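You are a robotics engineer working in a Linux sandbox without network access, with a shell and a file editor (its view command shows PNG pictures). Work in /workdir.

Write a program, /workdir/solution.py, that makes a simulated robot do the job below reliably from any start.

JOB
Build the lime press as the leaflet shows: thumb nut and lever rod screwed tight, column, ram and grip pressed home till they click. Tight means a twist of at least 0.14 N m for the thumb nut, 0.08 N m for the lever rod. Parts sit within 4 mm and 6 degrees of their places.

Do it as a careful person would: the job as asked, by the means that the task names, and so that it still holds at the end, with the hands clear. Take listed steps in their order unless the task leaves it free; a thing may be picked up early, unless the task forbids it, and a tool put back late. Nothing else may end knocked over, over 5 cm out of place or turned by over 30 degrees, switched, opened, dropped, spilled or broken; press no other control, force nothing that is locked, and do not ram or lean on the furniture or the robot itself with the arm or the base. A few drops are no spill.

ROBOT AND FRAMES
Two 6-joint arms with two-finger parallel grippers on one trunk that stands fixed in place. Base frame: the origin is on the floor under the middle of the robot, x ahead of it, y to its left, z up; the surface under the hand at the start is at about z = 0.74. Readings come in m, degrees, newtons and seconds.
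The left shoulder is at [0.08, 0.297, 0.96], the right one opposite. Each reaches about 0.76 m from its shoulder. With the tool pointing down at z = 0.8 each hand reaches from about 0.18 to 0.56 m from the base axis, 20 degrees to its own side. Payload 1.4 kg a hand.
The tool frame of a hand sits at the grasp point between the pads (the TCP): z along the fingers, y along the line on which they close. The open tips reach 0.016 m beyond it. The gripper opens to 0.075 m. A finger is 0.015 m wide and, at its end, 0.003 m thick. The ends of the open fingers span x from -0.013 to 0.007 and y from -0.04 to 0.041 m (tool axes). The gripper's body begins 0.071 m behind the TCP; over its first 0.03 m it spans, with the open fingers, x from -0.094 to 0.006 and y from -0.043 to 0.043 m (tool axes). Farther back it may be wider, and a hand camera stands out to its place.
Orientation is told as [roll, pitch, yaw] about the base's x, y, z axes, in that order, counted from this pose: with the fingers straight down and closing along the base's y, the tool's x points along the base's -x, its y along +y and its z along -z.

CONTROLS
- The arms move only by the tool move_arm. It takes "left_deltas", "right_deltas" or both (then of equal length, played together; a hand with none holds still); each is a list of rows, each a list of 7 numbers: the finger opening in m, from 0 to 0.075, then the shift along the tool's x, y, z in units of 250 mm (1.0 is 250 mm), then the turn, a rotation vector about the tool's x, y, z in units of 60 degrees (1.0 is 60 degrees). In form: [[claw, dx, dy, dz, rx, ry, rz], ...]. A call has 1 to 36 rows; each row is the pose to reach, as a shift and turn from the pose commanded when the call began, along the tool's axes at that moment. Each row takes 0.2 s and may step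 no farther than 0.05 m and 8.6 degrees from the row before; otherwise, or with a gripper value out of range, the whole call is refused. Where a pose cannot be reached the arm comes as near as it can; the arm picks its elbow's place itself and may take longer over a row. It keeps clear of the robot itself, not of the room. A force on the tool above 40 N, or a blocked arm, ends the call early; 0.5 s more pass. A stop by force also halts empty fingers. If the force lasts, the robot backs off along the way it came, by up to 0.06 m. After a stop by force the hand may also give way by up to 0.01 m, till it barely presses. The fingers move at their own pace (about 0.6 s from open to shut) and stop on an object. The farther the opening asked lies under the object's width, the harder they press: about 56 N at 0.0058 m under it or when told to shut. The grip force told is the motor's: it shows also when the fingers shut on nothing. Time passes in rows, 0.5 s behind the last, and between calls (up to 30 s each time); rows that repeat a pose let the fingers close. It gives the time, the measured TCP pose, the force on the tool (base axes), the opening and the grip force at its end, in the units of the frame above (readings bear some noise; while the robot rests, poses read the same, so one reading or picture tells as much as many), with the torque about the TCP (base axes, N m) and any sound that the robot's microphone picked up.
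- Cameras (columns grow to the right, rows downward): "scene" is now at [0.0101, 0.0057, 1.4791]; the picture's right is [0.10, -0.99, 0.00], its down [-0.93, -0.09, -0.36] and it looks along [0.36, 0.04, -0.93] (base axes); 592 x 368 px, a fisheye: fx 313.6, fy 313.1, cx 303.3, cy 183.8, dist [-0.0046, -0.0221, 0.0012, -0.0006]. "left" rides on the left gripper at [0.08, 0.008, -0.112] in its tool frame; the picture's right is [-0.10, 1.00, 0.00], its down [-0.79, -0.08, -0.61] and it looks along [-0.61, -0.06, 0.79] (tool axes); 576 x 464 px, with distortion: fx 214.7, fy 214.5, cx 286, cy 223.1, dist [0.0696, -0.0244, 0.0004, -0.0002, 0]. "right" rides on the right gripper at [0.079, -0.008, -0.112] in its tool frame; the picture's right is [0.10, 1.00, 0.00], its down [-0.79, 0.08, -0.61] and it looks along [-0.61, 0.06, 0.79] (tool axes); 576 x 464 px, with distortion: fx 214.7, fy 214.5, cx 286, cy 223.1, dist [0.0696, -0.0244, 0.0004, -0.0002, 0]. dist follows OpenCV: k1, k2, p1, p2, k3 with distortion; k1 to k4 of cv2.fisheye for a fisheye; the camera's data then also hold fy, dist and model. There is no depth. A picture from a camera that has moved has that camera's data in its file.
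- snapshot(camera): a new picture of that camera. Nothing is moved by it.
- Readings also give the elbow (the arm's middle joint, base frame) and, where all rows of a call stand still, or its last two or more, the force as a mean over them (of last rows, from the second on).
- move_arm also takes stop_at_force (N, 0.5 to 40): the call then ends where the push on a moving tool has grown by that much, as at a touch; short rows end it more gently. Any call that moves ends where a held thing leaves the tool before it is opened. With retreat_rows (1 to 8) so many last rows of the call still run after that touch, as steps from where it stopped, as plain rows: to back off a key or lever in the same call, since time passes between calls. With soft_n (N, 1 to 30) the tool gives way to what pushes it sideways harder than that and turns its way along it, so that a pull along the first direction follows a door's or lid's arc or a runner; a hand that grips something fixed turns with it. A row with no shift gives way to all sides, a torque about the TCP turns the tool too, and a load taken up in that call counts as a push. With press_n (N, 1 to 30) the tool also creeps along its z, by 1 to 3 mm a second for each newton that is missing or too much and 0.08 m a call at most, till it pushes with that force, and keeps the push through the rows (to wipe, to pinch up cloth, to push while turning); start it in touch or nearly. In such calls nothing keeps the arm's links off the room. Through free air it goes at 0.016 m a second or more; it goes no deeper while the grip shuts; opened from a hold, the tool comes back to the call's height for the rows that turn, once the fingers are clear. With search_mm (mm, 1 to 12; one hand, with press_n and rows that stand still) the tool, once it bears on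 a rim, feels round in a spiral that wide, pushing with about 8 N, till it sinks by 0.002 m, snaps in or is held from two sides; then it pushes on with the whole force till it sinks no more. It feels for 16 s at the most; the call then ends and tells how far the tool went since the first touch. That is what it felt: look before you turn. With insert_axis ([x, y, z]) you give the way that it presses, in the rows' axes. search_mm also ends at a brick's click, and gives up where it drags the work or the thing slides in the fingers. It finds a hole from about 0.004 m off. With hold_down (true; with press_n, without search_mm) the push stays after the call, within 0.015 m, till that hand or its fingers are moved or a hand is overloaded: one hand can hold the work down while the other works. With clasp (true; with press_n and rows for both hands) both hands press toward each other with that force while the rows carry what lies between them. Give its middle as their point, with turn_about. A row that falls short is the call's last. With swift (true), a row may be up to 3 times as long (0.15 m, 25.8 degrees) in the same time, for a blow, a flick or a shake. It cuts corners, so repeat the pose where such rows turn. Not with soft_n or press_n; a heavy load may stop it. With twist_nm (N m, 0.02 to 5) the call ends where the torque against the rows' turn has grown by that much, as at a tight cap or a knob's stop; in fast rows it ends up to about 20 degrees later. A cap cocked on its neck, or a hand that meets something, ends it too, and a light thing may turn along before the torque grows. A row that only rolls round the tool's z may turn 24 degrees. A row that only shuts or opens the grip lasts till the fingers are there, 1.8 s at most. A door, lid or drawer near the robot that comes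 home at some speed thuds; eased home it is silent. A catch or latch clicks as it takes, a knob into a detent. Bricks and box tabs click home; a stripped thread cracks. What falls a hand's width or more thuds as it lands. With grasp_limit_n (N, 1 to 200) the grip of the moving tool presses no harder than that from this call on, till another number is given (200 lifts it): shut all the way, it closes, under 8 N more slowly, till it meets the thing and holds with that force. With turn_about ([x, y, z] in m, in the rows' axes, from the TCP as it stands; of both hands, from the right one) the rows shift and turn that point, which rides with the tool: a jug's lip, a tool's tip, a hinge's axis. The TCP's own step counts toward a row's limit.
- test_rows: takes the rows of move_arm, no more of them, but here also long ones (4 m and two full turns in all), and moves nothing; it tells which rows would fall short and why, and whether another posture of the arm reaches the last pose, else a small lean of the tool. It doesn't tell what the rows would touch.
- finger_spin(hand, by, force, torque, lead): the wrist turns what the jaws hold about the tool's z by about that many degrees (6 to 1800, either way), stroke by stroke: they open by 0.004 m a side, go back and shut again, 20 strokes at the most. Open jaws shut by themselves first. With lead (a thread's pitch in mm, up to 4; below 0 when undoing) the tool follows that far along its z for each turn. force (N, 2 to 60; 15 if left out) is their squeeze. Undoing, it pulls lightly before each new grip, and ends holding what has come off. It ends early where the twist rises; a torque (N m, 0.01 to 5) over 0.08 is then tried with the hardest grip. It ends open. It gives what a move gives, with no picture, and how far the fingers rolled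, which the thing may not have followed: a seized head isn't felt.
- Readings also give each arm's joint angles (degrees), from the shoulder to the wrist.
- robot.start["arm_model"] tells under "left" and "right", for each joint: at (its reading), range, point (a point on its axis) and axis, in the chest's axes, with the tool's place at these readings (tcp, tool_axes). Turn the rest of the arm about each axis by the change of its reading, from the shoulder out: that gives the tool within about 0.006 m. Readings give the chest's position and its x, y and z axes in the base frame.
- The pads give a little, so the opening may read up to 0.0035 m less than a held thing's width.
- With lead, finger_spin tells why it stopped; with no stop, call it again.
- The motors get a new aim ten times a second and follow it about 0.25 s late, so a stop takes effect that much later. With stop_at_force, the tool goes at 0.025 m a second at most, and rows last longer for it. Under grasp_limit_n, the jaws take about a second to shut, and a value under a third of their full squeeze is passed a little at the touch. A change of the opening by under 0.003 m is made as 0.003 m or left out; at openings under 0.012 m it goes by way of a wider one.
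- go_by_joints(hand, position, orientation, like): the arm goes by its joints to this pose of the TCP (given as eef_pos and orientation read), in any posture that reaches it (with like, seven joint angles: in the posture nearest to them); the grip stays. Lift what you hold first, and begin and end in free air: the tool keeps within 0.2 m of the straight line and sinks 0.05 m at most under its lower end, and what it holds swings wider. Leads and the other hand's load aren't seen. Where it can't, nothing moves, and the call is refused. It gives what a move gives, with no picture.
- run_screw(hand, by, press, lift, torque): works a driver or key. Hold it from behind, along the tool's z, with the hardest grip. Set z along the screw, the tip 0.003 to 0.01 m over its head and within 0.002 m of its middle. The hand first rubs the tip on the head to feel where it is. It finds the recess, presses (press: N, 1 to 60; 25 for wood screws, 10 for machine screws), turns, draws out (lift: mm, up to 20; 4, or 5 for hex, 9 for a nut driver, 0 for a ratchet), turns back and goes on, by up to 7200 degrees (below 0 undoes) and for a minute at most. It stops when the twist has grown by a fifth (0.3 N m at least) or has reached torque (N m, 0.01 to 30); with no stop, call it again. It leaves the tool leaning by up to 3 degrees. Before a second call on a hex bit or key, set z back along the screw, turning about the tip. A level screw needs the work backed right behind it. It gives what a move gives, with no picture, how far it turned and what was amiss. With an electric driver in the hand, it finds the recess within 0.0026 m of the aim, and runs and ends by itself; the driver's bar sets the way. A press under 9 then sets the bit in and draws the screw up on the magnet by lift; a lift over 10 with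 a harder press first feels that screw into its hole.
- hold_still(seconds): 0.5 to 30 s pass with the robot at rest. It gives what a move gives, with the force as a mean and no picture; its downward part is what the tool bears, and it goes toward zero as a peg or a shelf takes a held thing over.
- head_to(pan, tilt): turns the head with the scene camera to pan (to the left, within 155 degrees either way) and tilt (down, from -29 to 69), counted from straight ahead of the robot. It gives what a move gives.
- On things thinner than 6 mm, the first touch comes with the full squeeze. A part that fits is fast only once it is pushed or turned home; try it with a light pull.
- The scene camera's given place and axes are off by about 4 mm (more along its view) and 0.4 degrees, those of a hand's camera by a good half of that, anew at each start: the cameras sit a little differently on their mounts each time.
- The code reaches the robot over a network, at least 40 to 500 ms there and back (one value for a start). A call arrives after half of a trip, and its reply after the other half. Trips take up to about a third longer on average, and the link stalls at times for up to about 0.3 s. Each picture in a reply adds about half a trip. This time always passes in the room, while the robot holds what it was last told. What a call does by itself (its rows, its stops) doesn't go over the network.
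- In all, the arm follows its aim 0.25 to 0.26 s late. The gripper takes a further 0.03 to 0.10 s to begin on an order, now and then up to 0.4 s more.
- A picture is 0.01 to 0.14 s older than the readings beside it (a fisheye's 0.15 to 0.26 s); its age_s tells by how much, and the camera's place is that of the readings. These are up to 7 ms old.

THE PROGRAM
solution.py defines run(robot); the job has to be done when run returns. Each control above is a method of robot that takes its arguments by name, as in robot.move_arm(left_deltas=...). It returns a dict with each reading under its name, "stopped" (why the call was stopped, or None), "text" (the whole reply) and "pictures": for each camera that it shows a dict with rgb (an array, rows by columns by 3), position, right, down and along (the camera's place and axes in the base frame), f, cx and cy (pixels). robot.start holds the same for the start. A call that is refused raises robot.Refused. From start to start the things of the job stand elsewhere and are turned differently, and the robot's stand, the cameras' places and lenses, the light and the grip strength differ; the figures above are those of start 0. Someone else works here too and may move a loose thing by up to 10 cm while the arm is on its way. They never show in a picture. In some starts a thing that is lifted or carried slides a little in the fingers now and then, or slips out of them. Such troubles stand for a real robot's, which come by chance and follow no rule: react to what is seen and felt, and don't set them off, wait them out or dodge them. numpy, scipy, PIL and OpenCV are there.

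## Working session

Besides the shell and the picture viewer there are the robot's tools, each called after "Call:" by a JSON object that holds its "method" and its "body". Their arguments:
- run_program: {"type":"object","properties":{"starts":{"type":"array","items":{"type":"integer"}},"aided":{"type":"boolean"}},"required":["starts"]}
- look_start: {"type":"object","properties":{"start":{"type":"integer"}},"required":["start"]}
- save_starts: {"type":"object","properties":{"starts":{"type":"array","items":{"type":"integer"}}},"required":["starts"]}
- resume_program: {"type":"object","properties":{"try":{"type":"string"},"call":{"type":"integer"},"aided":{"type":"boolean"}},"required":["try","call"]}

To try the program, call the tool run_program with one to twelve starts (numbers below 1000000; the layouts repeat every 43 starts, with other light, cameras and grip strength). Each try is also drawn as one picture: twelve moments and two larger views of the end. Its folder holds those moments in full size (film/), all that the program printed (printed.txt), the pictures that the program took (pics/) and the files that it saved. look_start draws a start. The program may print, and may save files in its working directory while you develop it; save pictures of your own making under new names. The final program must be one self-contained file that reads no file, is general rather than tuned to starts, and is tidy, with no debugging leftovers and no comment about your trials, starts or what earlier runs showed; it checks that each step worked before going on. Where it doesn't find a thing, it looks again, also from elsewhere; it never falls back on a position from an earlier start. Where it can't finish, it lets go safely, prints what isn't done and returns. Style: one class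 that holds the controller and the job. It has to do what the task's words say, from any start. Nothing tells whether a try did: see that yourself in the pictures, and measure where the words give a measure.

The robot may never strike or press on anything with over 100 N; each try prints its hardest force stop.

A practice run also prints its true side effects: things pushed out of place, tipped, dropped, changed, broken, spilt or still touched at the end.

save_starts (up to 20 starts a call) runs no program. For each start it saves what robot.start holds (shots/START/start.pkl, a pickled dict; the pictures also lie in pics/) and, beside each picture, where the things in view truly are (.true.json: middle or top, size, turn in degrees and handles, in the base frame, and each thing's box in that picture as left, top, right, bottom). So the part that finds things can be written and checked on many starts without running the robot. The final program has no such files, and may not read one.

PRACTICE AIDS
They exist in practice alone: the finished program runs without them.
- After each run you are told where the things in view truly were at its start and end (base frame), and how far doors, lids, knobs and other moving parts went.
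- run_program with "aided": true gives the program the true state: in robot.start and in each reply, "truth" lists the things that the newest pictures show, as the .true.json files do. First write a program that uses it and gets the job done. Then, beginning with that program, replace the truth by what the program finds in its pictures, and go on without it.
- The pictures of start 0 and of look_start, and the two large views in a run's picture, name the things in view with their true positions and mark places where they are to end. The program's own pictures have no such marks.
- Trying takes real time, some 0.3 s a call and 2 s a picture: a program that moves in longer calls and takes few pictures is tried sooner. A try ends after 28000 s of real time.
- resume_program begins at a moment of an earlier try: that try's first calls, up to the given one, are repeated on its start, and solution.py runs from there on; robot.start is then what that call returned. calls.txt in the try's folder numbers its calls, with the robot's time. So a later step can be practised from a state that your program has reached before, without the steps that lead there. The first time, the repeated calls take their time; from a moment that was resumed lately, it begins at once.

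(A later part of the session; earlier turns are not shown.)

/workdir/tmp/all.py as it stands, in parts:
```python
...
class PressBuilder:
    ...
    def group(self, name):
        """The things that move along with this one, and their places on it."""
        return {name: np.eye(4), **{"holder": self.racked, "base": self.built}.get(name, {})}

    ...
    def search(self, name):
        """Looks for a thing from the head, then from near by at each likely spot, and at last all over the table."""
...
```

```bash
cd /workdir; sed -n 300,570p src/e_job.py; cat src/z_run.py
```

```text
        self.settle(arm, hover, (hover @ arm.held.pose)[:3, 3], 0.5 * MM)
        self.drive(arm, np.linspace(arm.q, self.dipped(arm.q, self.height(arm) - entry + 4.5 * MM), 5)[1:])

    def stir(self, arm, aside, radius, force=2.5):
        """Spirals out and back with a light push, so that a part that stands on a rim finds the opening."""
        tool = shifted(self.over_seat(arm, min(PARTS[arm.held.name].entry, self.height(arm))), aside)
        turn = np.linspace(0, 1, 28)[1:]
        reach = radius * np.minimum(0.3 + turn, 6 * (1 - turn))
        path = self.solve(arm, np.array([shifted(tool, r * np.array([np.cos(a), np.sin(a), 0]))
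                                         for r, a in zip(reach, 6 * np.pi * turn)]))
        self.drive(arm, path, self.push(arm, force, arm.q))

    def sinks(self, arm):
        """Whether a light push takes the held part well into a deep mate."""
        spec = PARTS[arm.held.name]
        if spec.entry - spec.thread < 0.012:
            return False
        if spec.entry - self.height(arm) < 4 * MM:
            self.press(arm, 3.5)
        return spec.entry - self.height(arm) > 5.5 * MM

    def has_entered(self, arm, depth):
        """Whether a look shows the held part this deep in the mouth of its mate."""
        trim = arm.trim
        self.sight_load(arm, touching=True)
        entered = PARTS[arm.held.name].entry - self.height(arm) > depth
        arm.trim = arm.trim if entered else trim
        return entered

    def enter(self, arm):
        """Feels the held part into the mouth of its mate."""
        spec = PARTS[arm.held.name]
        for attempt in range(7):
            aside = np.r_[self.random.normal(0, 0.4 * MM * max(0, attempt - 1), 2), 0]
            self.probe(arm, aside)
            if self.sinks(arm):
                return
            if spec.entry < 0.012 and self.has_entered(arm, 3 * MM):
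                return
            self.stir(arm, aside, (3 + min(attempt, 2)) * MM)
            if self.sinks(arm) or self.has_entered(arm, 2 * MM if attempt and spec.entry < 0.012 else 3 * MM):
                return
            self.slide(arm, self.over_seat(arm, spec.entry + 6 * MM), 0.004)
            self.sight_load(arm)
        raise Trouble(f"the {arm.held.name} does not find its way in")

    def bring(self, arm):
        """Carries the held part over its mate and measures both."""
        spec = PARTS[arm.held.name]
        self.travel(arm, self.over_seat(arm, spec.clear + 0.025))
        for _ in range(3):
            self.watch(self.other(arm), apply(self.seat(arm.held.name), (spec.clear + 0.015) * UP))
            if self.sight_load(arm):
                break
        else:
            raise Trouble(f"the {arm.held.name} does not show in the hand as it should")
        self.slide(arm, self.over_seat(arm, spec.clear + 0.009), 0.005, learn=True)
        self.sight_load(arm)
        if spec.clear > spec.entry:
            self.slide(arm, self.over_seat(arm, spec.entry + 0.006), 0.005)

    def lower(self, arm):
        """Slides the entered part down to its seat, its catch or its thread, rocking it where it sticks."""
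        spec, force = PARTS[arm.held.name], 1.5
        rest = spec.catch + spec.thread
        for _ in range(14):
            height = self.height(arm)
            if height < rest + (1.5 if force < 5 else 4) * MM:
                return
            if force > 7:
                self.stir(arm, 0, 2.5 * MM, 4)
                self.sight_load(arm, touching=True)
                force = 3
                continue
            goal = max(rest, height - 0.03)
            self.slide(arm, self.over_seat(arm, goal), 0.006, push=self.push(arm, force, arm.q))
            force += min(3, 0.5 * max(0, self.height(arm) - goal) / MM)
        raise Trouble(f"the {arm.held.name} does not slide down")

    def click(self, arm):
        """Presses the held part home, harder each time, till it snaps in."""
        self.set_fingers(arm, 0.0, grasp_limit_n=200)
        for force in (9, 14, 19, 24, 30):
            if self.snapped:
                break
            self.press(arm, force)
        self.press(arm, 0)
        if not self.snapped:
            raise Trouble(f"the {arm.held.name} does not click")

    # -------------------------------------------------------------- screwing

    def swung(self, arm, angles, height):
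        """Joint angles with the held part over its seat, turned about its axis by each of these angles."""
        seat = self.seat(arm.held.name)
        return self.solve(arm, np.array([seat @ upright(0, 0, height, a) @ inv(arm.held.pose) for a in angles]))

    def swing_room(self, arm):
        """How far the hand can turn with the part to either side."""
        angles = np.arange(-70, 71, 5) * DEG
        q = self.swung(arm, angles, 0.002)
        good = leeway(q) > 8 * DEG
        good[good] = self.clearance(arm, q[good], arm.held.width + 0.014, without=["column", "gear head"]) > 0.006
        middle = len(angles) // 2
        below, above = np.argmin(np.r_[good[middle - 1::-1], False]), np.argmin(np.r_[good[middle + 1:], False])
        return angles[middle - below], angles[middle + above]

    def turn_of(self, arm):
        return yaw_of(inv(self.seat(arm.held.name)) @ self.tool(arm) @ arm.held.pose)

    def swing(self, arm, goal, force=0):
        """Turns the hand about the part's axis; gives the twist that it feels against tightening."""
        start, height = self.turn_of(arm), max(0, self.unscrewed[arm.held.name])
        path = self.swung(arm, np.linspace(start, goal, 2 + int(abs(goal - start) / (6 * DEG)))[1:], height)
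        self.drive(arm, path, np.array([self.push(arm, force, q) for q in path]))
        return self.reply[arm.side + "_moment"][2]

    def regrip(self, arm, angle, squeeze):
        """Lets go of a screw, turns back and takes it anew."""
        self.set_fingers(arm, arm.held.width + 0.014)
        self.swing(arm, angle)
        goal = self.tool(arm, self.swung(arm, [angle], max(0, self.unscrewed[arm.held.name]))[0])
        if norm(self.tool(arm)[:3, 3] - goal[:3, 3]) > 2 * MM:
            bias = arm.bias.copy()
            self.settle(arm, goal, within=1.2 * MM)
            arm.bias = bias
        self.set_fingers(arm, 0.0, grasp_limit_n=squeeze)
        if abs(self.width(arm) - arm.held.width) > 3.5 * MM:
            raise Trouble(f"the fingers lost the {arm.held.name}")

    def wind(self, arm, goal):
        """Turns the gripped screw on, with a light push till its thread has taken; gives the twist felt."""
        name, start = arm.held.name, self.turn_of(arm)
        felt = self.swing(arm, goal, 1.5 * (PARTS[name].thread - self.unscrewed[name] < LEAD * np.pi))
        self.unscrewed[name] -= LEAD * (start - self.turn_of(arm))
        return felt

    def screw(self, arm):
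        """Runs the entered part down its thread stroke by stroke, near the end in small steps, till it is tight."""
        name, spec = arm.held.name, PARTS[arm.held.name]
        low, high = self.swing_room(arm)
        idle, felt = [IDLE_TWIST] * 3, [0] * 25
        self.unscrewed[name] = max(self.unscrewed[name], 0)
        while self.unscrewed[name] > -6 * np.pi * LEAD:
            rising, strokes_end = felt[-1] > 0.07, self.unscrewed[name] / LEAD - (high - low)
            if self.turn_of(arm) < low + 3 * DEG:
                self.regrip(arm, high, 200 if rising or strokes_end < 70 * DEG else 25)
            step = 3 * DEG if rising else 8 * DEG if strokes_end < 50 * DEG else np.pi
            felt.append(self.wind(arm, max(low, self.turn_of(arm) - step)) - np.median(idle))
            if not rising and felt[-1] < 0.07:
                idle.append(felt[-1] + np.median(idle))
            if min(felt[-2:]) > 2.5 * spec.tight or np.percentile(felt[-25:], 10) > spec.tight:
                return
        raise Trouble(f"the {name} does not get tight")

    # -------------------------------------------------------------- building

    def is_seated(self, arm, name):
        """Measures a part that was let go on the press and tells whether it sits in its place."""
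        spec, form, seat = PARTS[name], SHAPES[name], self.seat(name)
        doubt = spread(np.array([1.5, 1.5, 2.5]), np.array([3.5, 3.5, 1 if spec.symmetry else 0.01]))
        for attempt in range(3):
            for watcher in (arm, self.other(arm)) if attempt else ():
                self.watch(watcher, apply(seat, form.middle))
            views, tries = self.pictures(arm), []
            for self.things[name] in (seat, self.things[name]):
                tries.append(self.measure(views, seat, {name: doubt}))
            seen = max(tries, key=lambda seen: sum(each.share for each in seen.fits[name]))
            off = apply(seen.places[name], form.skin) - apply(seat, form.skin)
            if name in seen.found and off[:, 2].max() < 3.5 * MM and norm(off.mean(0)) < 6 * MM:
                self.believe(seen.places)
                return True
        self.things[name] = shifted(seat, max(0, off[:, 2].mean()) * UP)
        return False

    def install(self, name):
        """Brings a part into its seat, makes it fast if it clicks or screws, and lets go."""
        spec = PARTS[name]
        if "base" in self.lost:
            self.search("base")
        arm = next((arm for arm in self.arms.values() if arm.held), None) or self.fetch(name)
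        if not arm.held.entered:
            self.bring(arm)
            self.enter(arm)
            arm.held.entered = True
        self.lower(arm)
        if spec.catch:
            self.click(arm)
        if spec.thread:
            self.screw(arm)
        self.release(arm, self.tool(arm) @ arm.held.pose, 0.05)
        if not self.is_seated(arm, name):
            if not (spec.catch or spec.thread):
                raise Trouble(f"the {name} does not sit in its place")
            self.things[name] = self.seat(name)
        self.built[name], self.snapped = inv(self.things["base"]) @ self.things[name], False

    def check_grip(self, arm):
        """Shuts the fingers on what they should hold; opens them if that is gone, or if they hold nothing."""
        held = arm.held
        if held:
            self.set_fingers(arm, 0.0, grasp_limit_n=PARTS[held.name].squeeze)
        if held and self.width(arm) < min(held.width / 2, 7 * MM):
            self.things[held.name], arm.held = self.dropped_in(held.name) if held.entered else held.source, None
            if not held.entered:
                self.lost.add(held.name)
        if not arm.held and not arm.opening:
            self.set_fingers(arm, min(OPEN, (held.width if held else self.width(arm)) + 0.02))

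    def recover(self, arm):
        """Brings an arm into a safe state after trouble; after the second with one hold, it gives that hold up."""
        self.mishaps.append((arm.side, self.tool(arm)))
        self.check_grip(arm)
        held = arm.held
        if held:
            held.troubles += 1
        if held and held.entered:
            with contextlib.suppress(Trouble):
                self.sight_load(arm, touching=True)
            spec, height = PARTS[held.name], self.height(arm)
            if "base" in self.lost or held.troubles > 1 and height < spec.catch + spec.thread + 4 * MM:
                self.release(arm, self.dropped_in(held.name))
            elif held.troubles > 1:
                self.slide(arm, self.over_seat(arm, spec.clear + 0.02), 0.006)
                held.entered = False
            return
        if self.clearance(arm, arm.q[None], load=self.load(arm))[0] < 0.012 or self.strain(arm) > TOUCH:
            self.slide(arm, shifted(self.tool(arm), 0.045 * UP))
        if held and held.troubles > 1 and held.racked is None:
            self.put_back(arm)

    def persist(self, step, *arguments):
        """Tries a step several times, putting things in order after each failure."""
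        for tries_left in range(7, -1, -1):
            try:
                return step(*arguments)
            except (Trouble, self.robot.Refused) as trouble:
                print("Trouble:", trouble)
                for arm in self.arms.values():
                    with contextlib.suppress(Trouble, self.robot.Refused):
                        self.recover(arm)
                if not tries_left:
                    raise

    def leave(self, arm):
        """Lets go of what the hand still holds, where it cannot fall, and clears the way."""
        if arm.held and arm.held.entered:
            self.release(arm, self.tool(arm) @ arm.held.pose)
        elif arm.held:
            self.put_back(arm)
        self.park(arm)

    def build(self):
        """Does the whole job, or tells what is left of it."""
        try:
            self.survey()
            for name in PARTS:
                if name not in self.racked:
                    self.persist(self.fetch, name, True)
            for name in PARTS:
                self.persist(self.install, name)
        except (Trouble, self.robot.Refused) as trouble:
            print(f"Giving up, because {trouble}. Not fitted:", ", ".join(n for n in PARTS if n not in self.built))
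        for arm in self.arms.values():
            with contextlib.suppress(Trouble, self.robot.Refused):
                self.persist(self.leave, arm)


def run(robot):
    PressBuilder(robot).build()
```

```bash
cd /workdir; cat src/c_vision.py; cat dev/devbot.py dev/x13.py dev/build.sh dev/ed.py dev/lg.sh
```

```text
# ------------------------------------------------------------------ pictures

def project(view, points):
    """Pixels of points given in the camera's frame."""
    depth = np.maximum(points[..., 2], 1e-3)
    x, y, d = points[..., 0] / depth, points[..., 1] / depth, view.dist
    r2 = x * x + y * y + 1e-18
    if view.fisheye:
        t = np.arctan(np.sqrt(r2))
        scale = t * np.polyval([*d[::-1], 1], t * t) / np.sqrt(r2)
        u, v = x * scale, y * scale
    else:
        r2 = np.minimum(r2, 3.2)
        scale = 1 + r2 * (d[0] + r2 * (d[1] + r2 * d[4]))
        u = x * scale + 2 * d[2] * x * y + d[3] * (r2 + 2 * x * x)
        v = y * scale + d[2] * (r2 + 2 * y * y) + 2 * d[3] * x * y
    return np.stack([u, v], -1) * view.focal + view.centre


def make_view(picture):
    rgb = np.ascontiguousarray(picture["rgb"][..., :3])
    red, green, blue = cv2.split(cv2.GaussianBlur(rgb.astype(np.float32), (0, 0), 0.5))
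    axes = Rotation.from_matrix(np.array([picture["right"], picture["down"], picture["along"]]).T)
    return Record(rgb=rgb, tones=np.dstack([(red + green + blue) / 3, 1.5 * (green - red), red - blue]),
                  focal=np.array([picture["f"], picture["fy"]]), centre=np.array([picture["cx"], picture["cy"]]),
                  dist=picture["dist"], fisheye=picture["model"] == "fisheye",
                  pose=pose(picture["position"], axes.as_matrix()),
                  free=cv2.copyMakeBorder(np.ones((rgb.shape[0] - 8, rgb.shape[1] - 8), np.uint8), 4, 4, 4, 4, 0))


def block_out(view, points, grow=2):
    """Marks what a convex body, given by its corners in the world, covers in the picture."""
    points = apply(inv(view.pose), points)
    steps = np.linspace(0, 1, 4)[:, None, None, None]
    points = (points[:, None] * steps + points[None] * (1 - steps)).reshape(-1, 3)
    points = points[points[:, 2] > 0.3 * norm(points)]
    if len(points) > 2:
        hull = cv2.convexHull(project(view, points).round().astype(np.int32))
        cv2.fillConvexPoly(view.free, hull, 0)
        cv2.polylines(view.free, [hull], True, 0, 2 * grow)


def block_out_hand(view, tool, opening):
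    for finger in finger_slices(opening):
        for k in range(len(finger) - 1):
            block_out(view, apply(tool, finger[k:k + 2].reshape(-1, 3)))
    for ends in HAND_BOXES:
        block_out(view, apply(tool, list(itertools.product(*ends.T))))


def is_free(view, points):
    """Whether points in the camera's frame show in the picture, with no hand before them."""
    u, v = project(view, points).round().astype(int).T
    rows, columns = view.free.shape
    return (points[:, 2] > 0.02) & (view.free[np.clip(v, 0, rows - 1), np.clip(u, 0, columns - 1)] > 0)


def visible_edges(view, bodies, others=()):
    """World rows of point and direction on the edges of (shape, pose) bodies that the view should show."""
    eye, found = view.pose[:3, 3], []
    for form, T in bodies:
        edges = contours(form, apply(inv(T), eye))
        edges = np.hstack([apply(T, edges[:, :3]), edges[:, 3:] @ T[:3, :3].T])
        edges = edges[is_free(view, apply(inv(view.pose), edges[:, :3]))]
        for other, place in (*bodies, *others):
            if other is not form:
                back = inv(place)
                edges = edges[~hidden(other.solids, apply(back, edges[:, :3]), apply(back, eye))]
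        found.append(edges)
    return np.vstack(found)


def edge_profiles(view, edges, frame, reach):
    """For each edge point: the contrast at offsets across it, and its pixels of travel per twist of frame."""
    to_camera = inv(view.pose)
    points = apply(to_camera, edges[:, :3])
    pixels = project(view, points)
    slope = np.stack([project(view, points + 1e-5 * axis) - pixels for axis in to_camera[:3, :3].T], -1) / 1e-5
    along = (slope @ edges[:, 3:, None])[..., 0]
    along /= norm(along)[:, None] + 1e-9
    across = along[:, ::-1] * [1, -1]
    pull = (across[:, None] @ slope)[:, 0]
    travel = np.hstack([pull @ frame[:3, :3], np.cross(edges[:, :3] - frame[:3, 3], pull) @ frame[:3, :3]])
    offsets = np.arange(-2 * reach - 1, 2 * reach + 2) / 2
    tones = 0
    for step in (-1, 0, 1):
        at = (pixels[:, None] + across[:, None] * offsets[:, None] + along[:, None] * step).astype(np.float32)
        tones = tones + cv2.remap(view.tones, at, None, cv2.INTER_CUBIC, borderMode=cv2.BORDER_REPLICATE) / 3
    light = uniform_filter1d(tones[..., 0], 9, axis=1)[:, 1:-1] + 20
    return offsets[1:-1], norm(tones[:, 2:] - tones[:, :-2]) / light, travel


def search_twist(offsets, contrast, travel, cov):
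    """The twist that lays most edge points on contrast, found by narrowing down random trials."""
    random = np.random.default_rng(0)
    strength, rows = contrast / (contrast + 0.05), np.arange(len(travel))
    mean, root, rarity = np.zeros(6), np.linalg.cholesky(cov), np.linalg.inv(cov)
    for blur in offsets[-1] * np.array([0.3, 0.2, 0.14, 0.1, 0.07, 0.05, 0.03]) + 0.4:
        smooth = gaussian_filter1d(maximum_filter1d(strength, int(blur) + 1, axis=1), blur, axis=1)
        trials = mean + random.standard_normal((1500, 6)) @ root.T
        at = np.clip((2 * (trials @ travel.T - offsets[0]) + 0.5).astype(int), 0, len(offsets) - 1)
        score = smooth[rows, at].mean(1) - 0.002 * (trials @ rarity * trials).sum(1)
        best = trials[np.argsort(-score)[:70]]
        mean, root = best.mean(0), np.linalg.cholesky(1.5 * np.cov(best.T) + 1e-6 * cov)
    return mean


def fit(view, bodies, frame, cov, others=()):
    """Lays the edges of (shape, pose) bodies on the picture's, moving them together by a twist of frame.

    cov is what is believed of that twist beforehand. The result holds the twist, the information that
    the picture gives about it, the share of the edges that was found (in all, and of those that lie
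    across the vertical), and how many were looked for.
    """
    step, rarity = np.zeros(6), np.linalg.inv(cov)
    result = Record(step=step, info=np.zeros((6, 6)), share=0.0, across=0.0, count=0)
    reach, searches = 24, 0
    for window in (0, 0, 3, 2, 2):
        moved = frame @ twist(step)
        edges = visible_edges(view, [(form, moved @ inv(frame) @ T) for form, T in bodies], others)
        if len(edges) < 12:
            return result
        edges = edges[::1 + len(edges) // 500]
        offsets, contrast, travel = edge_profiles(view, edges, moved, window or reach)
        if not window:
            left = cov * (0.1 if searches else 1)
            doubt = np.sqrt(np.percentile((travel @ left * travel).sum(1), 90))
            if doubt > 0.8:
                keep = np.abs(offsets) <= 3 * doubt + 2
                step = step + search_twist(offsets[keep], contrast[:, keep], travel, left)
            reach, searches = int(min(24, doubt + 4)), searches + 1
            continue
        before, here, after = contrast[:, :-2], contrast[:, 1:-1], contrast[:, 2:]
        peaks = here * (here >= before) * (here > after) * np.exp(-(offsets[1:-1] / window) ** 2)
        k, rows = peaks.argmax(1), np.arange(len(edges))
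        a, b, c = before[rows, k], here[rows, k], after[rows, k]
        gap = offsets[1:-1][k] + 0.5 * np.clip(0.5 * (a - c) / (a - 2 * b + c - 1e-9), -0.5, 0.5)
        trust = (peaks[rows, k] > 0) * (b > 0.015) * b / (b + 0.04)
        change = np.zeros(6)
        for _ in range(6):
            weight = trust / (1 + ((gap - travel @ change) / (0.25 * window)) ** 2)
            scaled = travel.T * weight / 0.4 ** 2 / max(3, len(edges) / 40)
            info = scaled @ travel
            change = np.linalg.solve(info + rarity, scaled @ gap - rarity @ step)
        step = step + change
    across = np.average(weight, weights=np.abs(travel[:, :3] @ frame[2, :3]))
    return Record(step=step, info=info, share=weight.mean(), across=across, count=len(edges))


def range_doubt(view, form, T, frame):
    """One picture judges distance by size, so a small error of a shape puts it far off along the ray."""
    ray = frame[:3, :3].T @ (apply(T, form.middle) - view.pose[:3, 3]) * 0.9 * MM / np.sort(form.size)[1]
    return block_diag(np.outer(ray, ray), np.zeros((3, 3))) + spread(0.15, 0.02)


# ------------------------------------------------------------------ the table from above

CELL = 0.002
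AREA = np.array([(0.1, -0.62), (0.95, 0.72)])


def from_above(view, height):
    """The picture laid on a level plane over the table (rows along x, columns along y), and what of it shows."""
    x, y = np.meshgrid(*(np.arange(a, b, CELL) for a, b in AREA.T), indexing="ij")
    at = project(view, apply(inv(view.pose), np.dstack([x, y, np.full_like(x, TABLE + height)]))).astype(np.float32)
    return (cv2.remap(view.rgb, at, None, cv2.INTER_LINEAR).astype(np.float32),
            cv2.remap(view.free, at, None, cv2.INTER_NEAREST) > 0)


def is_green(rgb):
    return rgb[..., 1] > 1.17 * np.maximum(rgb[..., 0], rgb[..., 2]) + 2


def blobs(mask):
    """The table positions of the cells of each connected patch."""
    count, labels = cv2.connectedComponents(mask.astype(np.uint8))
    return [np.argwhere(labels == k) * CELL + AREA[0] for k in range(1, count)]


def find_base(view):
    """The base is the one large green plate; gives its pose, or None."""
    rgb, shown = from_above(view, 0.018)
    green = cv2.morphologyEx((is_green(rgb) & shown).astype(np.uint8), cv2.MORPH_CLOSE, np.ones((7, 7)))
    best = Record(share=0.3, pose=None)
    for cells in blobs(cv2.morphologyEx(green, cv2.MORPH_OPEN, np.ones((25, 25)))):
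        if not 0.015 < len(cells) * CELL ** 2 < 0.028:
            continue
        long_side = np.linalg.eigh(np.cov(cells.T))[1][:, 1]
        for sense in (1, -1):
            T = upright(*cells.mean(0), TABLE, np.arctan2(sense * long_side[1], sense * long_side[0]))
            seen = fit(view, [(SHAPES["base"], T)], T, spread(np.array([5, 5, 0.01]), np.array([0.01, 0.01, 4])))
            if seen.share > best.share:
                best = Record(share=seen.share, pose=level(T @ twist(seen.step)))
    return best.pose


# ------------------------------------------------------------------ finding loose things

BENCH = np.array([(-0.245, -0.4), (0.53, 0.48)])
LEAN = 28 * DEG


def pixels_of(view, points):
    return project(view, apply(inv(view.pose), points))


def bench_grid(base, step):
    """Points on the part of the table that belongs to this job."""
    x, y = np.meshgrid(*(np.linspace(a, b, int((b - a) / step)) for a, b in BENCH.T))
    return apply(base, np.dstack([x, y, 0 * x]))


def materials(view, base):
    """Masks of what each pixel shows, judged by its tone against the table's wood."""
    tone = np.log(cv2.GaussianBlur(view.rgb.astype(np.float32), (0, 0), 0.6) + 4)
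    points = bench_grid(base, 0.01).reshape(-1, 3)
    u, v = pixels_of(view, points[is_free(view, apply(inv(view.pose), points))]).round().astype(int).T
    red, green, blue = np.moveaxis(tone - np.median(tone[v, u], 0), -1, 0)
    light, painted = (red + green + blue) / 3, 2 * green - red - blue > 0.25
    apart = cv2.dilate(painted.astype(np.uint8), np.ones((3, 3))) == 0
    return {"green": painted, "brown": (green - red < -0.08) & (light < -0.2), "black": (light < -0.7) & apart,
            "steel": ((blue - red > 0.14) | (light < -0.7)) & apart}


def silhouette(view, form, T, depth=np.inf):
    """What a shape covers in the picture, each of its solids down to this depth under its top."""
    mask = np.zeros_like(view.free)
    for points in (apply(T, hull) for hull in form.hulls):
        points[:, 2] = np.maximum(points[:, 2], points[:, 2].max() - depth)
        points = apply(inv(view.pose), points)
        if points[:, 2].min() > 0.02:
            cv2.fillConvexPoly(mask, cv2.convexHull((8 * project(view, points)).astype(np.int32)), 1, 8, 3)
    return mask


def find_leaflet(view, base):
    """The pose of the leaflet, from the border between its paper and the table; None if there is none."""
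    masks = materials(view, base)
    paper = cv2.blur((masks["steel"] | masks["green"]).astype(np.float32), (3, 3))
    inside = [(0, y, 0.008) for y in np.linspace(-0.2, 0.2, 15)]
    inside += [(0, y, z) for y in (-0.204, 0.204) for z in np.linspace(0.02, 0.12, 5)]
    outside = np.array(inside) + ([(0, 0, -0.016)] * 15 + [(0, -0.014, 0)] * 5 + [(0, 0.014, 0)] * 5)
    places = np.array([(x, y, 0) for x in np.arange(0.1, 0.32, 0.004) for y in np.arange(-0.15, 0.3, 0.005)])
    best = Record(score=0.5, pose=None)
    for yaw in np.arange(-20, 21, 2) * DEG:
        T = base @ upright(0, 0, 0, yaw) @ pose(rot=rotation((0, LEAN, 0)))
        at = pixels_of(view, apply(T, np.vstack([inside, outside])) + places[:, None]).astype(np.float32)
        scores = cv2.remap(paper, at, None, cv2.INTER_LINEAR) @ np.repeat([1, -1], len(inside)) / len(inside)
        if scores.max() > best.score:
            best = Record(score=scores.max(), pose=shifted(T, places[scores.argmax()]))
    return best.pose


def plane_point(view, pixel, height):
    """Where the ray through a pixel meets a level plane."""
    xy = (np.asarray(pixel) - view.centre) / view.focal
    for _ in range(12):
        xy += (pixel - project(view, np.r_[xy, 1])) / view.focal
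    ray = view.pose[:3, :3] @ np.r_[xy, 1]
    return view.pose[:3, 3] + ray * (height - view.pose[2, 3]) / ray[2]


def open_table(view, base, bodies):
    """The pixels that show the bare table or something unknown on it."""
    grid, mask = bench_grid(base, 0.02), np.zeros_like(view.free)
    border = np.vstack([grid[0], grid[:, -1], grid[-1, ::-1], grid[::-1, 0]])
    cv2.fillPoly(mask, [pixels_of(view, border).round().astype(np.int32)], 1)
    for form, T in bodies:
        mask[cv2.dilate(silhouette(view, form, T), np.ones((5, 5))) > 0] = 0
    return mask & view.free


def patches(mask, least=14):
    """The larger connected patches of a mask, with small gaps and all holes filled."""
    mask = binary_fill_holes(cv2.morphologyEx(mask.astype(np.uint8), cv2.MORPH_CLOSE, np.ones((3, 3))))
    count, labels, stats, _ = cv2.connectedComponentsWithStats(
        cv2.morphologyEx(mask.astype(np.uint8), cv2.MORPH_OPEN, np.ones((2, 2))))
    return [labels == k for k in range(1, count) if stats[k, cv2.CC_STAT_AREA] >= least]


def overlay(view, patch, shown, form, rest, depth):
    """Slides a shape in a resting pose over a patch; gives the best overlap and the pose at it."""
    middle = np.argwhere(patch).mean(0)[::-1]
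    height = max(apply(rest, form.middle)[2], apply(rest, form.skin)[:, 2].max() - depth)
    mask = silhouette(view, form, shifted(rest, plane_point(view, middle, height) * (1, 1, 0)), depth)
    u, v, w, h = cv2.boundingRect(mask)
    reach = max(w, h) // 2
    windows = (np.pad(image, reach)[v:v + h + 2 * reach, u:u + w + 2 * reach] for image in (patch, shown))
    common, seen = (cv2.matchTemplate(window.astype(np.float32), mask[v:v + h, u:u + w].astype(np.float32),
                                      cv2.TM_CCORR) for window in windows)
    scores = common / (patch.sum() + np.maximum(0.85 * np.maximum(seen, 0.3 * mask.sum()) - common, 0))
    best = np.argwhere(scores > scores.max() - 0.01).mean(0)[::-1] - reach
    return scores.max(), shifted(rest, plane_point(view, middle + best, height) * (1, 1, 0))


# ================= development layer
import pickle, base64, time, traceback, sys
np.set_printoptions(precision=2, suppress=True, linewidth=200)
TRUE = {'press base': 'base', 'square column': 'column', 'juice cup': 'cup', 'ring arm': 'ring arm', 'funnel': 'funnel', 'strainer cone': 'strainer',
        'pressing dome': 'dome', 'spacer sleeve': 'sleeve', 'gear head': 'gear head', 'thumb nut': 'nut', 'ram': 'ram', 'lever rod': 'rod', 'lever grip': 'grip', 'parts holder': 'holder', 'leaflet': 'leaflet'}
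MID = {'ring arm': (-46, 0), 'gear head': (-36, -11)}
U = np.array([1e3, 1e3, 1e3, 57.3, 57.3, 57.3])
def true_pose(t):
    n = TRUE[t['name']]; yaw = (t['yaw'] + (0 if n == 'holder' else 90)) * DEG
    if n == 'grip' and t['foot_top_z'][1] - t['foot_top_z'][0] < 0.04:
        return pose(t['centre'], rotation((0, 0, yaw)) @ rotation((0, np.pi / 2, 0))) @ pose((0, 0, -0.027))
    return upright(*t['centre'][:2], t['foot_top_z'][0], yaw) @ pose((*(-np.array(MID.get(n, (0, 0))) * MM), 0))
class Spy:
    def __init__(s, robot): s.r = robot; s.start = robot.start; s.Refused = robot.Refused; s.n = 0; s.truth = {}; s.note(robot.start); s.trace = []
    def note(s, r):
        for t in r.get('truth') or []:
            if t['name'] in TRUE and not (t['name'] in ('parts holder', 'leaflet') and t['centre'][1] > 0.33): s.truth[TRUE[t['name']]] = dict(t, n=s.n)
    def __getattr__(s, k):
        def call(**kw):
            r = getattr(s.r, k)(**kw); s.n += 1; s.note(r)
            extra = [l for l in r['text'].split('\n') if not l.startswith(('left', 'right', 'chest', 'head', 'time', 'stops so'))] if k != 'snapshot' else []
            if 'out of reach' in r['text']: extra = [l for l in r['text'].split('\n') if 'reach' in l]
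            if extra: log('   >>', s.n, extra)
            return r
        return call
TRACE = []
LOG = open('log.txt', 'w')
def log(*a): print(*a, file=LOG, flush=True)
class Dev(PressBuilder):
    keep = True
    def __init__(s, robot):
        super().__init__(Spy(robot))
    def look(s, arm):
        v = super().look(arm)
        if s.keep: s.dump(v, arm.side)
        return v
    def overview(s, pan=0):
        v = super().overview(pan); s.dump(v, 'scene'); return v
    def dump(s, v, side):
        pickle.dump(dict(view={k: x for k, x in vars(v).items() if k not in ('tones', 'arm')}, side=side, state={k: x for k, x in vars(s).items() if k not in ('robot', 'reply', 'trace')}, why=sys._getframe(3).f_code.co_name + ' ' + sys._getframe(2).f_code.co_name, widths={k: x for k, x in s.reply.items() if 'width' in k}, things=dict(s.things), truth={k: t for k, t in s.robot.truth.items() if t['n'] == s.robot.n},
                         arms={h: (s.tool(a), s.width(a), a.held and dict(vars(a.held))) for h, a in s.arms.items()}), open(f'v{s.robot.n:04d}.pkl', 'wb'))
    def fit_things(s, view, names, frame, cov, places=None):
        r = super().fit_things(view, names, frame, cov, places); s.fits = getattr(s, 'fits', []) + ['%s%.0f/%d' % (names[0][:2] if names[0] != 'base' else 'P', r.share * 100, r.count)]; return r
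    def send(s, arm, aims, **options):
        q0 = arm.q
        try: return super().send(arm, aims, **options)
        finally: TRACE.append(dict(n=s.robot.n, side=arm.side, who=sys._getframe(2).f_code.co_name, q0=q0, aim=arm.aim, q=arm.q, heading=arm.heading, bias=arm.bias.copy(), friction=arm.friction, F=s.reply[arm.side + '_contact_force'], M=s.reply[arm.side + '_moment'], w=s.width(arm), grip=s.reply[arm.side + '_gripper_force'], held=arm.held and (arm.held.name, arm.held.pose), tool=s.tool(arm)))
    def check_hold(s, arm, views, doubts, touching=False):
        before = arm.held.pose; r = super().check_hold(arm, views, doubts, touching); s.flush(); n = arm.held.name; t = s.robot.truth.get(n)
        s.fits = ['%s%.0f/%d' % (k[:2], f.share * 100, f.count) for k, fs in r.fits.items() for f in fs] + ['worth %.2f' % r.worth]
        off = apply(inv(s.things['base']) @ r.places[n], SHAPES[n].middle) - apply(inv(s.true_base()), t['centre']) if t and t['n'] >= s.robot.n - 1 else np.zeros(3)
        if r.slid or norm(off) > 0.005 or r.worth < 0.36: log('   HOLD', s.robot.n, len(views), n, 'slid' if r.slid else 'same', short(untwist(r.pose @ inv(before)) * U), 'error', short(off * 1e3), t and t['tilt'], ' '.join(s.fits))
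        return r
    def flush(s):
        f, s.fits = getattr(s, 'fits', []), []
        return ' '.join(f[-10:])
    def save(s, tag):
        pickle.dump(TRACE, open('trace.pkl', 'wb')); state = {k: v for k, v in vars(s).items() if k not in ('robot', 'reply')}
        pickle.dump(state, open(f"state_{tag.replace(' ', '')}_{s.robot.n}.pkl", 'wb')); log('== state', tag, s.robot.n, 't', s.reply.get('time_s'))
    @classmethod
    def resumed(cls, robot, blob, n):
        s = cls.__new__(cls); vars(s).update(pickle.loads(base64.b64decode(blob))); s.robot = Spy(robot); s.robot.n = n; s.reply = robot.start
        if 'left_eef_pos' not in s.reply: s.take_reply(s.robot.hold_still(seconds=0.5))
        return s
    def true_base(s):
        b = s.bench; return upright(round(b[0, 3] / 0.05 + 0.1) * 0.05 - 0.005, round((b[1, 3] - 0.03) / 0.05) * 0.05 + 0.03, TABLE)
    def error(s, n):
        t = s.robot.truth.get(n)
        if t is None or n not in s.things: return None
        return short((apply(inv(s.things['base']) @ s.things[n], SHAPES[n].middle) - apply(inv(s.true_base()), t['centre'])) * 1e3) + ('' if t['n'] >= s.robot.n - 1 else 'old')
    def survey(s):
        if 'base' in s.things: return
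        super().survey(); s.flush(); log('survey', {n: s.error(n) for n in LOOSE}, 'leaflet' in s.things); s.save('survey')
    def sight_load(s, arm, touching=False):
        s.flush(); r = super().sight_load(arm, touching); log('   load', s.robot.n, 'touch' * touching, 'est', s.where(arm), 'true', s.true_off(arm.held.name), s.flush()); return r
    def where(s, arm): return short(untwist(inv(s.things['base'] @ PARTS[arm.held.name].seat) @ s.tool(arm) @ arm.held.pose) * U)
    def true_off(s, n):
        t = s.robot.truth.get(n)
        if t is None or t['n'] < s.robot.n - 1: return None
        return '%s yaw %d tilt %d' % (short((inv(s.true_base() @ PARTS[n].seat) @ np.r_[t['centre'], 1])[:3] * 1e3 - (*MID.get(n, (0, 0)), SHAPES[n].size[2] * 500)), t['yaw'] + 90, t['tilt'])
    def confirm(s, name, T, views):
        r = super().confirm(name, T, views); s.fits = getattr(s, 'fits', []) + ['%s~%.2f' % (name, r.share)]; return r
    def sight_part(s, arm, name):
        before = s.error(name); s.flush()
        try: super().sight_part(arm, name)
        finally: log('   part', s.robot.n, name, 'error', before, '->', s.error(name), s.flush())
    def search(s, name):
        log('   search', name, s.robot.n, s.error(name)); s.save('search'); super().search(name); log('   found', s.error(name), 'tilt %.0f' % (tilt_of(s.things[name]) / DEG), 'true tilt', s.robot.truth.get(name, {}).get('tilt'), s.flush())
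    def tell(s, arm, tag, pic=False):
        log('  ', tag, s.robot.n, s.where(arm), 'F', s.reply[arm.side + '_contact_force'], 'w', s.width(arm), *((s.look(s.other(arm)) and s.true_off(arm.held.name),) if pic else ()))
    def plan(s, name, early=False):
        t = time.process_time(); p = super().plan(name, early)
        if p and np.isfinite(p.score): log('---', name, 'early' * early, p.arm.side, p.take.kind, 'score %.1f' % p.score, 'stop', None if p.stop is None else short(untwist(p.stop) * U), 'cpu %.1f' % (time.process_time() - t), 't', s.reply.get('time_s'))
        return p
    def probe(s, arm, aside):
        super().probe(arm, aside); s.tell(arm, 'probe')
    def sinks(s, arm):
        r = super().sinks(arm)
        return r
    def stir(s, arm, *a, **k):
        super().stir(arm, *a, **k); s.tell(arm, 'stir')
    def lower(s, arm):
        s.save(arm.held.name + 'in'); super().lower(arm); s.tell(arm, 'lowered')
    def wind(s, arm, goal):
        m = super().wind(arm, goal)
        log('   swing %.0f h %.2f' % (goal / DEG, s.unscrewed[arm.held.name] * 1e3), s.where(arm), 'M %.2f' % m, s.reply[arm.side + '_contact_force'], 'w', s.width(arm), s.true_off(arm.held.name))
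        return m
    def screw(s, arm):
        super().screw(arm); log('   swing tight'); log('   tight', s.robot.n, '%.2f' % (s.unscrewed[arm.held.name] * 1e3), s.reply[arm.side + '_moment'][2])
    def put_down(s, arm, *a):
        n = arm.held.name; super().put_down(arm, *a); log('   put down', s.robot.n, n)
    def press(s, arm, force, rows=3):
        r = super().press(arm, force, rows); s.tell(arm, 'press %g' % force); return r
    def is_seated(s, arm, name):
        s.flush(); r = super().is_seated(arm, name)
        log('   seated', name, r, short(untwist(inv(s.things['base'] @ PARTS[name].seat) @ s.things[name]) * U), 'true', s.true_off(name), s.flush()); return r
    def recover(s, arm):
        if arm.side == 'left': log('!!! trouble', s.robot.n, sys.exc_info()[1]); s.save('trouble')
        super().recover(arm)
    def install(s, name):
        if name in s.built: return
        super().install(name); s.save(name)
def short(v): return '[' + ' '.join('%.1f' % x for x in v) + ']'
def begin(robot):
    return Dev.resumed(robot, BLOB, CALL) if BLOB else Dev(robot)
def run(robot):
    s = begin(robot)
    try: s.build()
    except Exception: log(traceback.format_exc()); print('CRASH')
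    print('built', len(s.built)); s.save('end'); s.overview(); log('END', s.reply['time_s'], {n: s.true_off(n) for n in PARTS})
#!/bin/bash
# build.sh experiment.py [state.pkl]
cd /workdir; cat src/[a-z]_*.py dev/devbot.py > solution.py
if [ -n "$2" ]; then n=$(basename $2 .pkl | sed 's/.*_//'); echo "BLOB='$(base64 -w0 $2)'; CALL=$n" >> solution.py; else echo "BLOB=None" >> solution.py; fi
cat $1 >> solution.py; python3 -m py_compile solution.py
def sub(f,a,b,n=1):
    s=open(f).read(); assert s.count(a)>=1,(f,a[:60]); assert n!=1 or s.count(a)==1,(f,a[:60],s.count(a)); open(f,'w').write(s.replace(a,b))
def cut(f,a,b,new):
    s=open(f).read(); i=s.index(a); j=s.index(b,i) if b else len(s); open(f,'w').write(s[:i]+new+s[j:])
A,B,C,D,F,J,V=['/workdir/'+x for x in('src/a_geo.py','src/b_shapes.py','src/c_vision.py','src/d_job.py','src/e_find.py','src/e_job.py','dev/devbot.py')]
#!/bin/bash
# lg.sh run from-pattern to-pattern [lines] [width]
grep -v "swing\|== state" /workdir/runs/$1/log.txt | sed -n "/$2/,/$3/p" | head -${4:-30} | cut -c1-${5:-170}
```

```bash
cd /workdir; cp -r src bak/src_029; ls runs | grep ^029; for d in runs/029_* runs/028_*; do echo $d $(grep "^END" $d/log.txt | python3 -c "
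import sys,re
s=sys.stdin.read()
print([(k,re.search(\"'%s': ('[^']*'|None)\"%k,s).group(1).replace(' tilt ','/').replace('yaw ','')) for k in ('funnel','dome','gear head','ram')] if s else '')"); done | sed "s/[\"']//g" | cut -c1-220
```

```text
029_start10
029_start15
029_start18
029_start19
029_start45
029_start48
029_start51
029_start56
029_start59
029_start6
029_start60
029_start7
runs/029_start10 [(funnel, [0.0 0.0 0.0] 76/1), (dome, [1.0 0.0 -0.8] -76/1), (gear head, [-0.0 0.0 -1.0] 0/2), (ram, [0.0 0.0 0.0] 87/1)]
runs/029_start15 [(funnel, [0.0 1.0 0.0] 270/1), (dome, [1.0 1.0 -0.8] 29/1), (gear head, [-0.0 1.0 -1.0] 0/2), (ram, [0.0 0.0 0.0] 90/1)]
runs/029_start18 [(funnel, [140.0 -269.0 -57.0] -2/0), (dome, [-180.0 -344.0 -118.8] -20/0), (gear head, [-132.0 365.0 -172.0] 159/0), (ram, [138.0 -323.0 -132.0] -2/0)]
runs/029_start19 [(funnel, [1.0 0.0 0.0] 36/1), (dome, [1.0 1.0 -0.8] -75/1), (gear head, [-0.0 0.0 -1.0] 0/2), (ram, [0.0 1.0 0.0] 75/1)]
runs/029_start45 [(funnel, [0.0 0.0 0.0] 60/1), (dome, [-32.0 -235.0 -118.8] 170/0), (gear head, [14.0 229.0 -172.0] -74/0), (ram, [85.0 -302.0 -132.0] -4/0)]
runs/029_start48 [(funnel, [0.0 1.0 0.0] -61/1), (dome, [1.0 1.0 -0.8] -37/1), (gear head, [0.0 0.0 -1.0] 0/2), (ram, [-1.0 1.0 0.0] 108/1)]
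runs/029_start51 [(funnel, [0.0 1.0 0.0] -61/1), (dome, [-3.0 3.0 -0.8] 132/1), (gear head, [-0.0 0.0 -1.0] 0/2), (ram, [429.0 -416.0 -922.0] 180/87)]
runs/029_start56 [(funnel, None), (dome, [1.0 1.0 -0.8] -7/1), (gear head, [-0.0 1.0 -1.0] -1/2), (ram, [0.0 1.0 0.0] 118/1)]
runs/029_start59 [(funnel, [0.0 1.0 0.0] -78/1), (dome, [1.0 1.0 -0.8] -18/1), (gear head, [-0.0 1.0 -1.0] -1/2), (ram, [-1.0 1.0 0.0] 134/1)]
runs/029_start6 [(funnel, None), (dome, [2.0 0.0 -0.8] 242/1), (gear head, [-0.0 -1.0 -1.0] -1/2), (ram, [0.0 0.0 0.0] -54/1)]
runs/029_start60 [(funnel, [0.0 0.0 0.0] 45/1), (dome, [1.0 0.0 -0.8] 44/1), (gear head, [0.0 0.0 -1.0] 0/2), (ram, [0.0 0.0 0.0] 107/1)]
runs/029_start7 [(funnel, [0.0 -1.0 0.0] -60/1), (dome, [0.0 -1.0 -0.8] 143/1), (gear head, [-153.0 237.0 -172.0] -23/0), (ram, [64.0 -295.0 -132.0] -8/0)]
runs/028_start10 [(funnel, [0.0 1.0 0.0] 61/1), (dome, [-3.0 0.0 -0.8] -30/1), (gear head, [-128.0 210.0 -172.0] 80/0), (ram, [132.0 -253.0 -132.0] 12/0)]
runs/028_start11 [(funnel, None), (dome, [1.0 1.0 -0.8] 220/1), (gear head, [-0.0 1.0 -1.0] 0/2), (ram, [0.0 1.0 0.0] 75/1)]
runs/028_start4 [(funnel, None), (dome, [1.0 1.0 -0.8] 16/1), (gear head, [-0.0 1.0 -1.0] -1/2), (ram, [0.0 0.0 0.0] -61/1)]
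runs/028_start45 [(funnel, None), (dome, [-2.0 -1.0 -0.8] 92/1), (gear head, [-128.0 206.0 -172.0] 49/0), (ram, [85.0 -302.0 -132.0] -4/0)]
runs/028_start48 [(funnel, [0.0 -1.0 0.0] -59/1), (dome, [-2.0 -1.0 -0.8] 190/1), (gear head, [-194.0 19.0 -172.0] 119/0), (ram, [10.0 -266.0 -132.0] 17/0)]
runs/028_start51 [(funnel, [1.0 0.0 0.0] -88/1), (dome, [-2.0 -1.0 -0.8] 100/1), (gear head, [-68.0 230.0 -172.0] -44/0), (ram, [74.0 -261.0 -132.0] -21/0)]
runs/028_start55 [(funnel, [0.0 0.0 0.0] 44/1), (dome, [1.0 0.0 -0.8] -67/1), (gear head, [-0.0 -0.0 -1.0] 0/2), (ram, [0.0 0.0 0.0] 92/1)]
runs/028_start56 [(funnel, [0.0 0.0 0.0] 89/1), (dome, [242.0 -328.0 -118.8] 205/0), (gear head, [-188.0 90.0 -172.0] 12/0), (ram, [89.0 -311.0 -132.0] 2/0)]
runs/028_start59 [(funnel, [0.0 0.0 0.0] 89/1), (dome, [-2.0 1.0 -0.8] 58/1), (gear head, [-148.0 145.0 -172.0] 202/0), (ram, [68.0 -271.0 -132.0] 13/0)]
runs/028_start6 [(funnel, [0.0 1.0 0.0] 45/1), (dome, [0.0 1.0 -0.8] 229/1), (gear head, [-35.0 235.0 -172.0] -54/0), (ram, [118.0 -263.0 -132.0] 3/0)]
runs/028_start60 [(funnel, None), (dome, [1.0 1.0 -0.8] 46/1), (gear head, [-126.0 206.0 -172.0] 46/0), (ram, [76.0 -291.0 -132.0] 0/0)]
runs/028_start7 [(funnel, [72.0 -242.0 -57.0] -8/0), (dome, [247.0 -308.0 -118.8] 126/0), (gear head, [-153.0 237.0 -172.0] -23/0), (ram, [64.0 -295.0 -132.0] -8/0)]
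```

```bash
cd /workdir; dev/lg.sh 029_start19 "--- ring arm  " "seated ring" 60 190
```

```text
--- ring arm  left (0, 25, 0) score 3.4 stop [348.6 294.1 740.0 -0.0 0.0 59.9] cpu 2.2 t 259.0
   part 111 ring arm error [-0.3 2.5 -0.0] -> [-0.6 2.6 -0.6] P0/0 ri69/243
   put down 135 ring arm
--- ring arm  right (1, 45, 0) score 4.9 stop None cpu 0.1 t 307.9
   part 139 ring arm error [-1.4 1.9 0.0] -> [-1.1 1.0 -0.2] P0/0 ri51/331
   >> 144 ['stopped in row 7 (right hand): the held thing left the tool; the commanded pose is now the measured one']
!!! trouble 145 the right arm fell short: stopped in row 7 (right hand): the held thing left the tool; the commanded pose is now the measured one
   search ring arm 147 [-5.1 7.0 -0.2]
   found [-1.8 1.0 -0.0] tilt 0 true tilt 0 ring arm~0.63 ring arm~0.18 ring arm~0.20 ring arm~0.20 ring arm~0.23 ring arm~0.17 ring arm~0.23 ring arm~0.24 ring arm~0.15 ring arm~0.40
--- ring arm  right (1, 45, 0) score 4.1 stop None cpu 0.1 t 377.6
   part 161 ring arm error [-1.8 1.0 -0.0] -> [-1.1 0.7 -0.1] P0/0 ri54/366
   >> 168 ['stopped in row 3 (right hand): the held thing left the tool; the commanded pose is now the measured one']
!!! trouble 169 the right arm fell short: stopped in row 3 (right hand): the held thing left the tool; the commanded pose is now the measured one
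   search ring arm 171 [-2.1 11.7 -0.1]
   found [-2.6 0.2 -0.0] tilt 0 true tilt 0 ring arm~0.20 ring arm~0.23 ring arm~0.20 ring arm~0.19 ring arm~0.18 ring arm~0.19 ring arm~0.21 ring arm~0.18 ring arm~0.24 ring arm~0.16
--- ring arm  right (1, 45, 0) score 4.1 stop None cpu 0.1 t 450.3
   part 185 ring arm error [-2.6 0.2 -0.0] -> [-1.4 0.3 -0.0] P0/0 ri54/367
   load 195  est [-4.9 -3.1 137.4 -0.2 3.0 -0.0] true [-3.0 -3.0 139.0] yaw 0 tilt 3 ba59/301 ba59/101 ri46/259 ri54/371 worth 0.50
   load 198  est [1.2 -1.3 126.9 -0.0 0.7 -0.3] true [2.0 -1.0 127.0] yaw 0 tilt 0 ba66/249 ba60/100 ri46/262 ri53/359 worth 0.49
   probe 203 [1.5 -0.8 100.2 -0.5 0.0 0.4] F [-2.4, -1.7, 1.0] w 0.021
   press 3.5 204 [0.3 -1.7 98.1 -0.7 0.4 0.4] F [-0.2, -0.4, 3.1] w 0.021
   stir 207 [0.1 -1.1 83.7 0.5 0.2 -0.3] F [0.2, -0.7, 4.4] w 0.0213
   HOLD 209 2 ring arm slid [3.7 -0.2 -2.6 1.2 -15.9 -0.0] error [0.0 -0.5 0.1] 17 ba52/302 ba68/47 ri52/265 ri59/350 worth 0.55
   load 209 touch est [0.9 -1.6 95.5 0.1 -16.1 -1.3] true [-2.0 0.0 82.0] yaw 0 tilt 17 ba52/302 ba68/47 ri52/265 ri59/350 worth 0.55
   stir 212 [0.7 -2.0 62.3 -0.4 1.1 -0.4] F [1.4, -0.1, -3.0] w 0.0213
   load 214 touch est [-0.5 -1.7 61.9 -0.4 0.9 -0.5] true [-0.0 -1.0 62.0] yaw 1 tilt 0 ba54/208 ba54/64 ri49/240 ri69/302 worth 0.58
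   stir 218 [-0.3 -2.4 6.3 -0.3 -0.0 -0.4] F [-1.6, 0.4, 2.2] w 0.0213
   load 220 touch est [1.5 -1.0 7.5 -0.4 -0.1 0.1] true [-0.0 -1.0 6.0] yaw 1 tilt 1 ba59/232 ba81/33 ri50/239 ri74/59 worth 0.60
   stir 223 [0.6 -0.8 7.6 -0.2 -0.4 -0.2] F [1.3, 1.0, 3.7] w 0.0213
   load 225 touch est [1.3 -0.7 7.1 -0.2 -0.1 -0.1] true [-0.0 0.0 6.0] yaw 1 tilt 1 ba58/230 ba80/33 ri50/239 ri78/57 worth 0.63
!!! trouble 226 the ring arm does not slide down
   load 229 touch est [1.5 -0.6 6.7 -0.1 -0.5 0.0] true [-0.0 0.0 5.0] yaw 1 tilt 1 ba60/232 ba81/30 ri50/239 ri79/45 worth 0.64
   stir 232 [1.0 -0.9 7.4 -0.2 -0.3 -0.2] F [2.2, 0.0, 3.3] w 0.0213
   load 234 touch est [1.2 -0.5 6.8 -0.2 -0.2 0.1] true [-0.0 0.0 6.0] yaw 1 tilt 1 ba59/228 ba80/31 ri50/240 ri74/50 worth 0.61
   stir 237 [1.2 -1.6 6.7 -0.2 -0.0 -0.5] F [1.0, 0.3, 2.2] w 0.0213
   load 239 touch est [1.1 -0.5 6.7 -0.2 -0.0 -0.2] true [-0.0 0.0 6.0] yaw 0 tilt 0 ba58/235 ba82/30 ri48/236 ri75/48 worth 0.60
   stir 242 [1.4 -1.4 6.8 -0.3 -0.2 -0.2] F [2.2, 1.8, 2.5] w 0.0213
   load 244 touch est [1.1 -0.4 6.5 -0.3 0.1 0.0] true [-0.0 0.0 5.0] yaw 0 tilt 0 ba58/232 ba81/29 ri48/233 ri78/45 worth 0.61
   stir 247 [0.7 -0.2 6.0 -0.1 -0.4 -0.2] F [-0.5, -0.3, 1.9] w 0.0213
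   load 249 touch est [1.1 -0.1 5.9 -0.1 -0.4 -0.1] true [-0.0 0.0 5.0] yaw 0 tilt 1 ba60/228 ba78/29 ri49/238 ri78/37 worth 0.63
!!! trouble 251 the ring arm does not slide down
   load 254 touch est [1.4 0.2 5.8 -0.1 -0.5 0.1] true [-0.0 0.0 4.0] yaw 0 tilt 1 ba60/228 ba82/29 ri49/236 ri81/32 worth 0.63
   load 259  est [-1.1 -1.7 142.2 0.1 0.9 0.0] true [-1.0 -1.0 142.0] yaw 0 tilt 1 ba57/356 ba61/190 ri52/265 ri56/350 worth 0.53
   load 262  est [3.0 -1.1 125.6 0.2 0.5 0.1] true [3.0 0.0 125.0] yaw 0 tilt 0 ba64/348 ba59/193 ri52/265 ri57/354 worth 0.55
   probe 267 [1.0 0.4 100.5 0.6 -0.2 0.3] F [-0.9, -0.7, 0.4] w 0.0213
   press 3.5 268 [-1.3 -2.2 92.2 -0.3 0.8 0.1] F [0.5, 1.7, 2.1] w 0.0213
   stir 273 [-1.2 -2.4 5.4 -0.4 0.1 -0.2] F [1.5, 0.8, 2.7] w 0.0213
   load 275 touch est [1.0 -0.2 6.4 -0.6 -0.4 0.1] true [-0.0 0.0 5.0] yaw 0 tilt 1 ba60/227 ba74/47 ri52/243 ri73/232 worth 0.62
   stir 278 [0.5 -0.0 6.2 -0.1 -0.2 -0.1] F [1.2, 0.9, 2.4] w 0.0213
   load 280 touch est [0.6 0.1 6.1 -0.2 -0.1 0.0] true [-0.0 0.0 5.0] yaw 0 tilt 0 ba59/229 ba76/45 ri50/244 ri73/223 worth 0.62
   stir 283 [1.1 -1.1 6.1 -0.1 -0.3 -0.1] F [0.5, 0.6, 2.0] w 0.0213
   load 285 touch est [0.6 0.3 5.6 -0.1 -0.1 0.2] true [-0.0 0.0 4.0] yaw 0 tilt 0 ba58/229 ba76/42 ri50/249 ri75/223 worth 0.62
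   stir 288 [0.4 0.4 5.4 0.0 -0.4 -0.0] F [0.3, 1.1, 1.9] w 0.0213
   load 290 touch est [0.7 0.3 5.0 0.0 -0.3 0.1] true [-0.0 0.0 4.0] yaw 0 tilt 0 ba59/244 ba76/42 ri50/251 ri74/217 worth 0.61
!!! trouble 290 the ring arm does not slide down
   load 293 touch est [0.7 0.3 5.0 0.1 -0.3 0.2] true [-0.0 0.0 4.0] yaw 0 tilt 0 ba58/248 ba75/42 ri51/248 ri74/217 worth 0.62
   load 298  est [-0.1 -1.2 142.2 0.2 0.5 -0.1] true [-0.0 -1.0 141.0] yaw 0 tilt 0 ba61/360 ba60/111 ri54/273 ri62/344 worth 0.58
   load 301  est [2.4 -1.6 125.1 -0.0 0.2 -0.2] true [3.0 -1.0 124.0] yaw 0 tilt 0 ba65/351 ba56/112 ri52/273 ri55/369 worth 0.54
   probe 304 [0.6 0.1 99.6 0.1 0.4 0.3] F [-1.8, -0.6, -0.7] w 0.0213
   stir 305 [-1.6 -1.2 89.8 -0.5 1.6 0.1] F [4.1, 1.5, -0.8] w 0.0213
```

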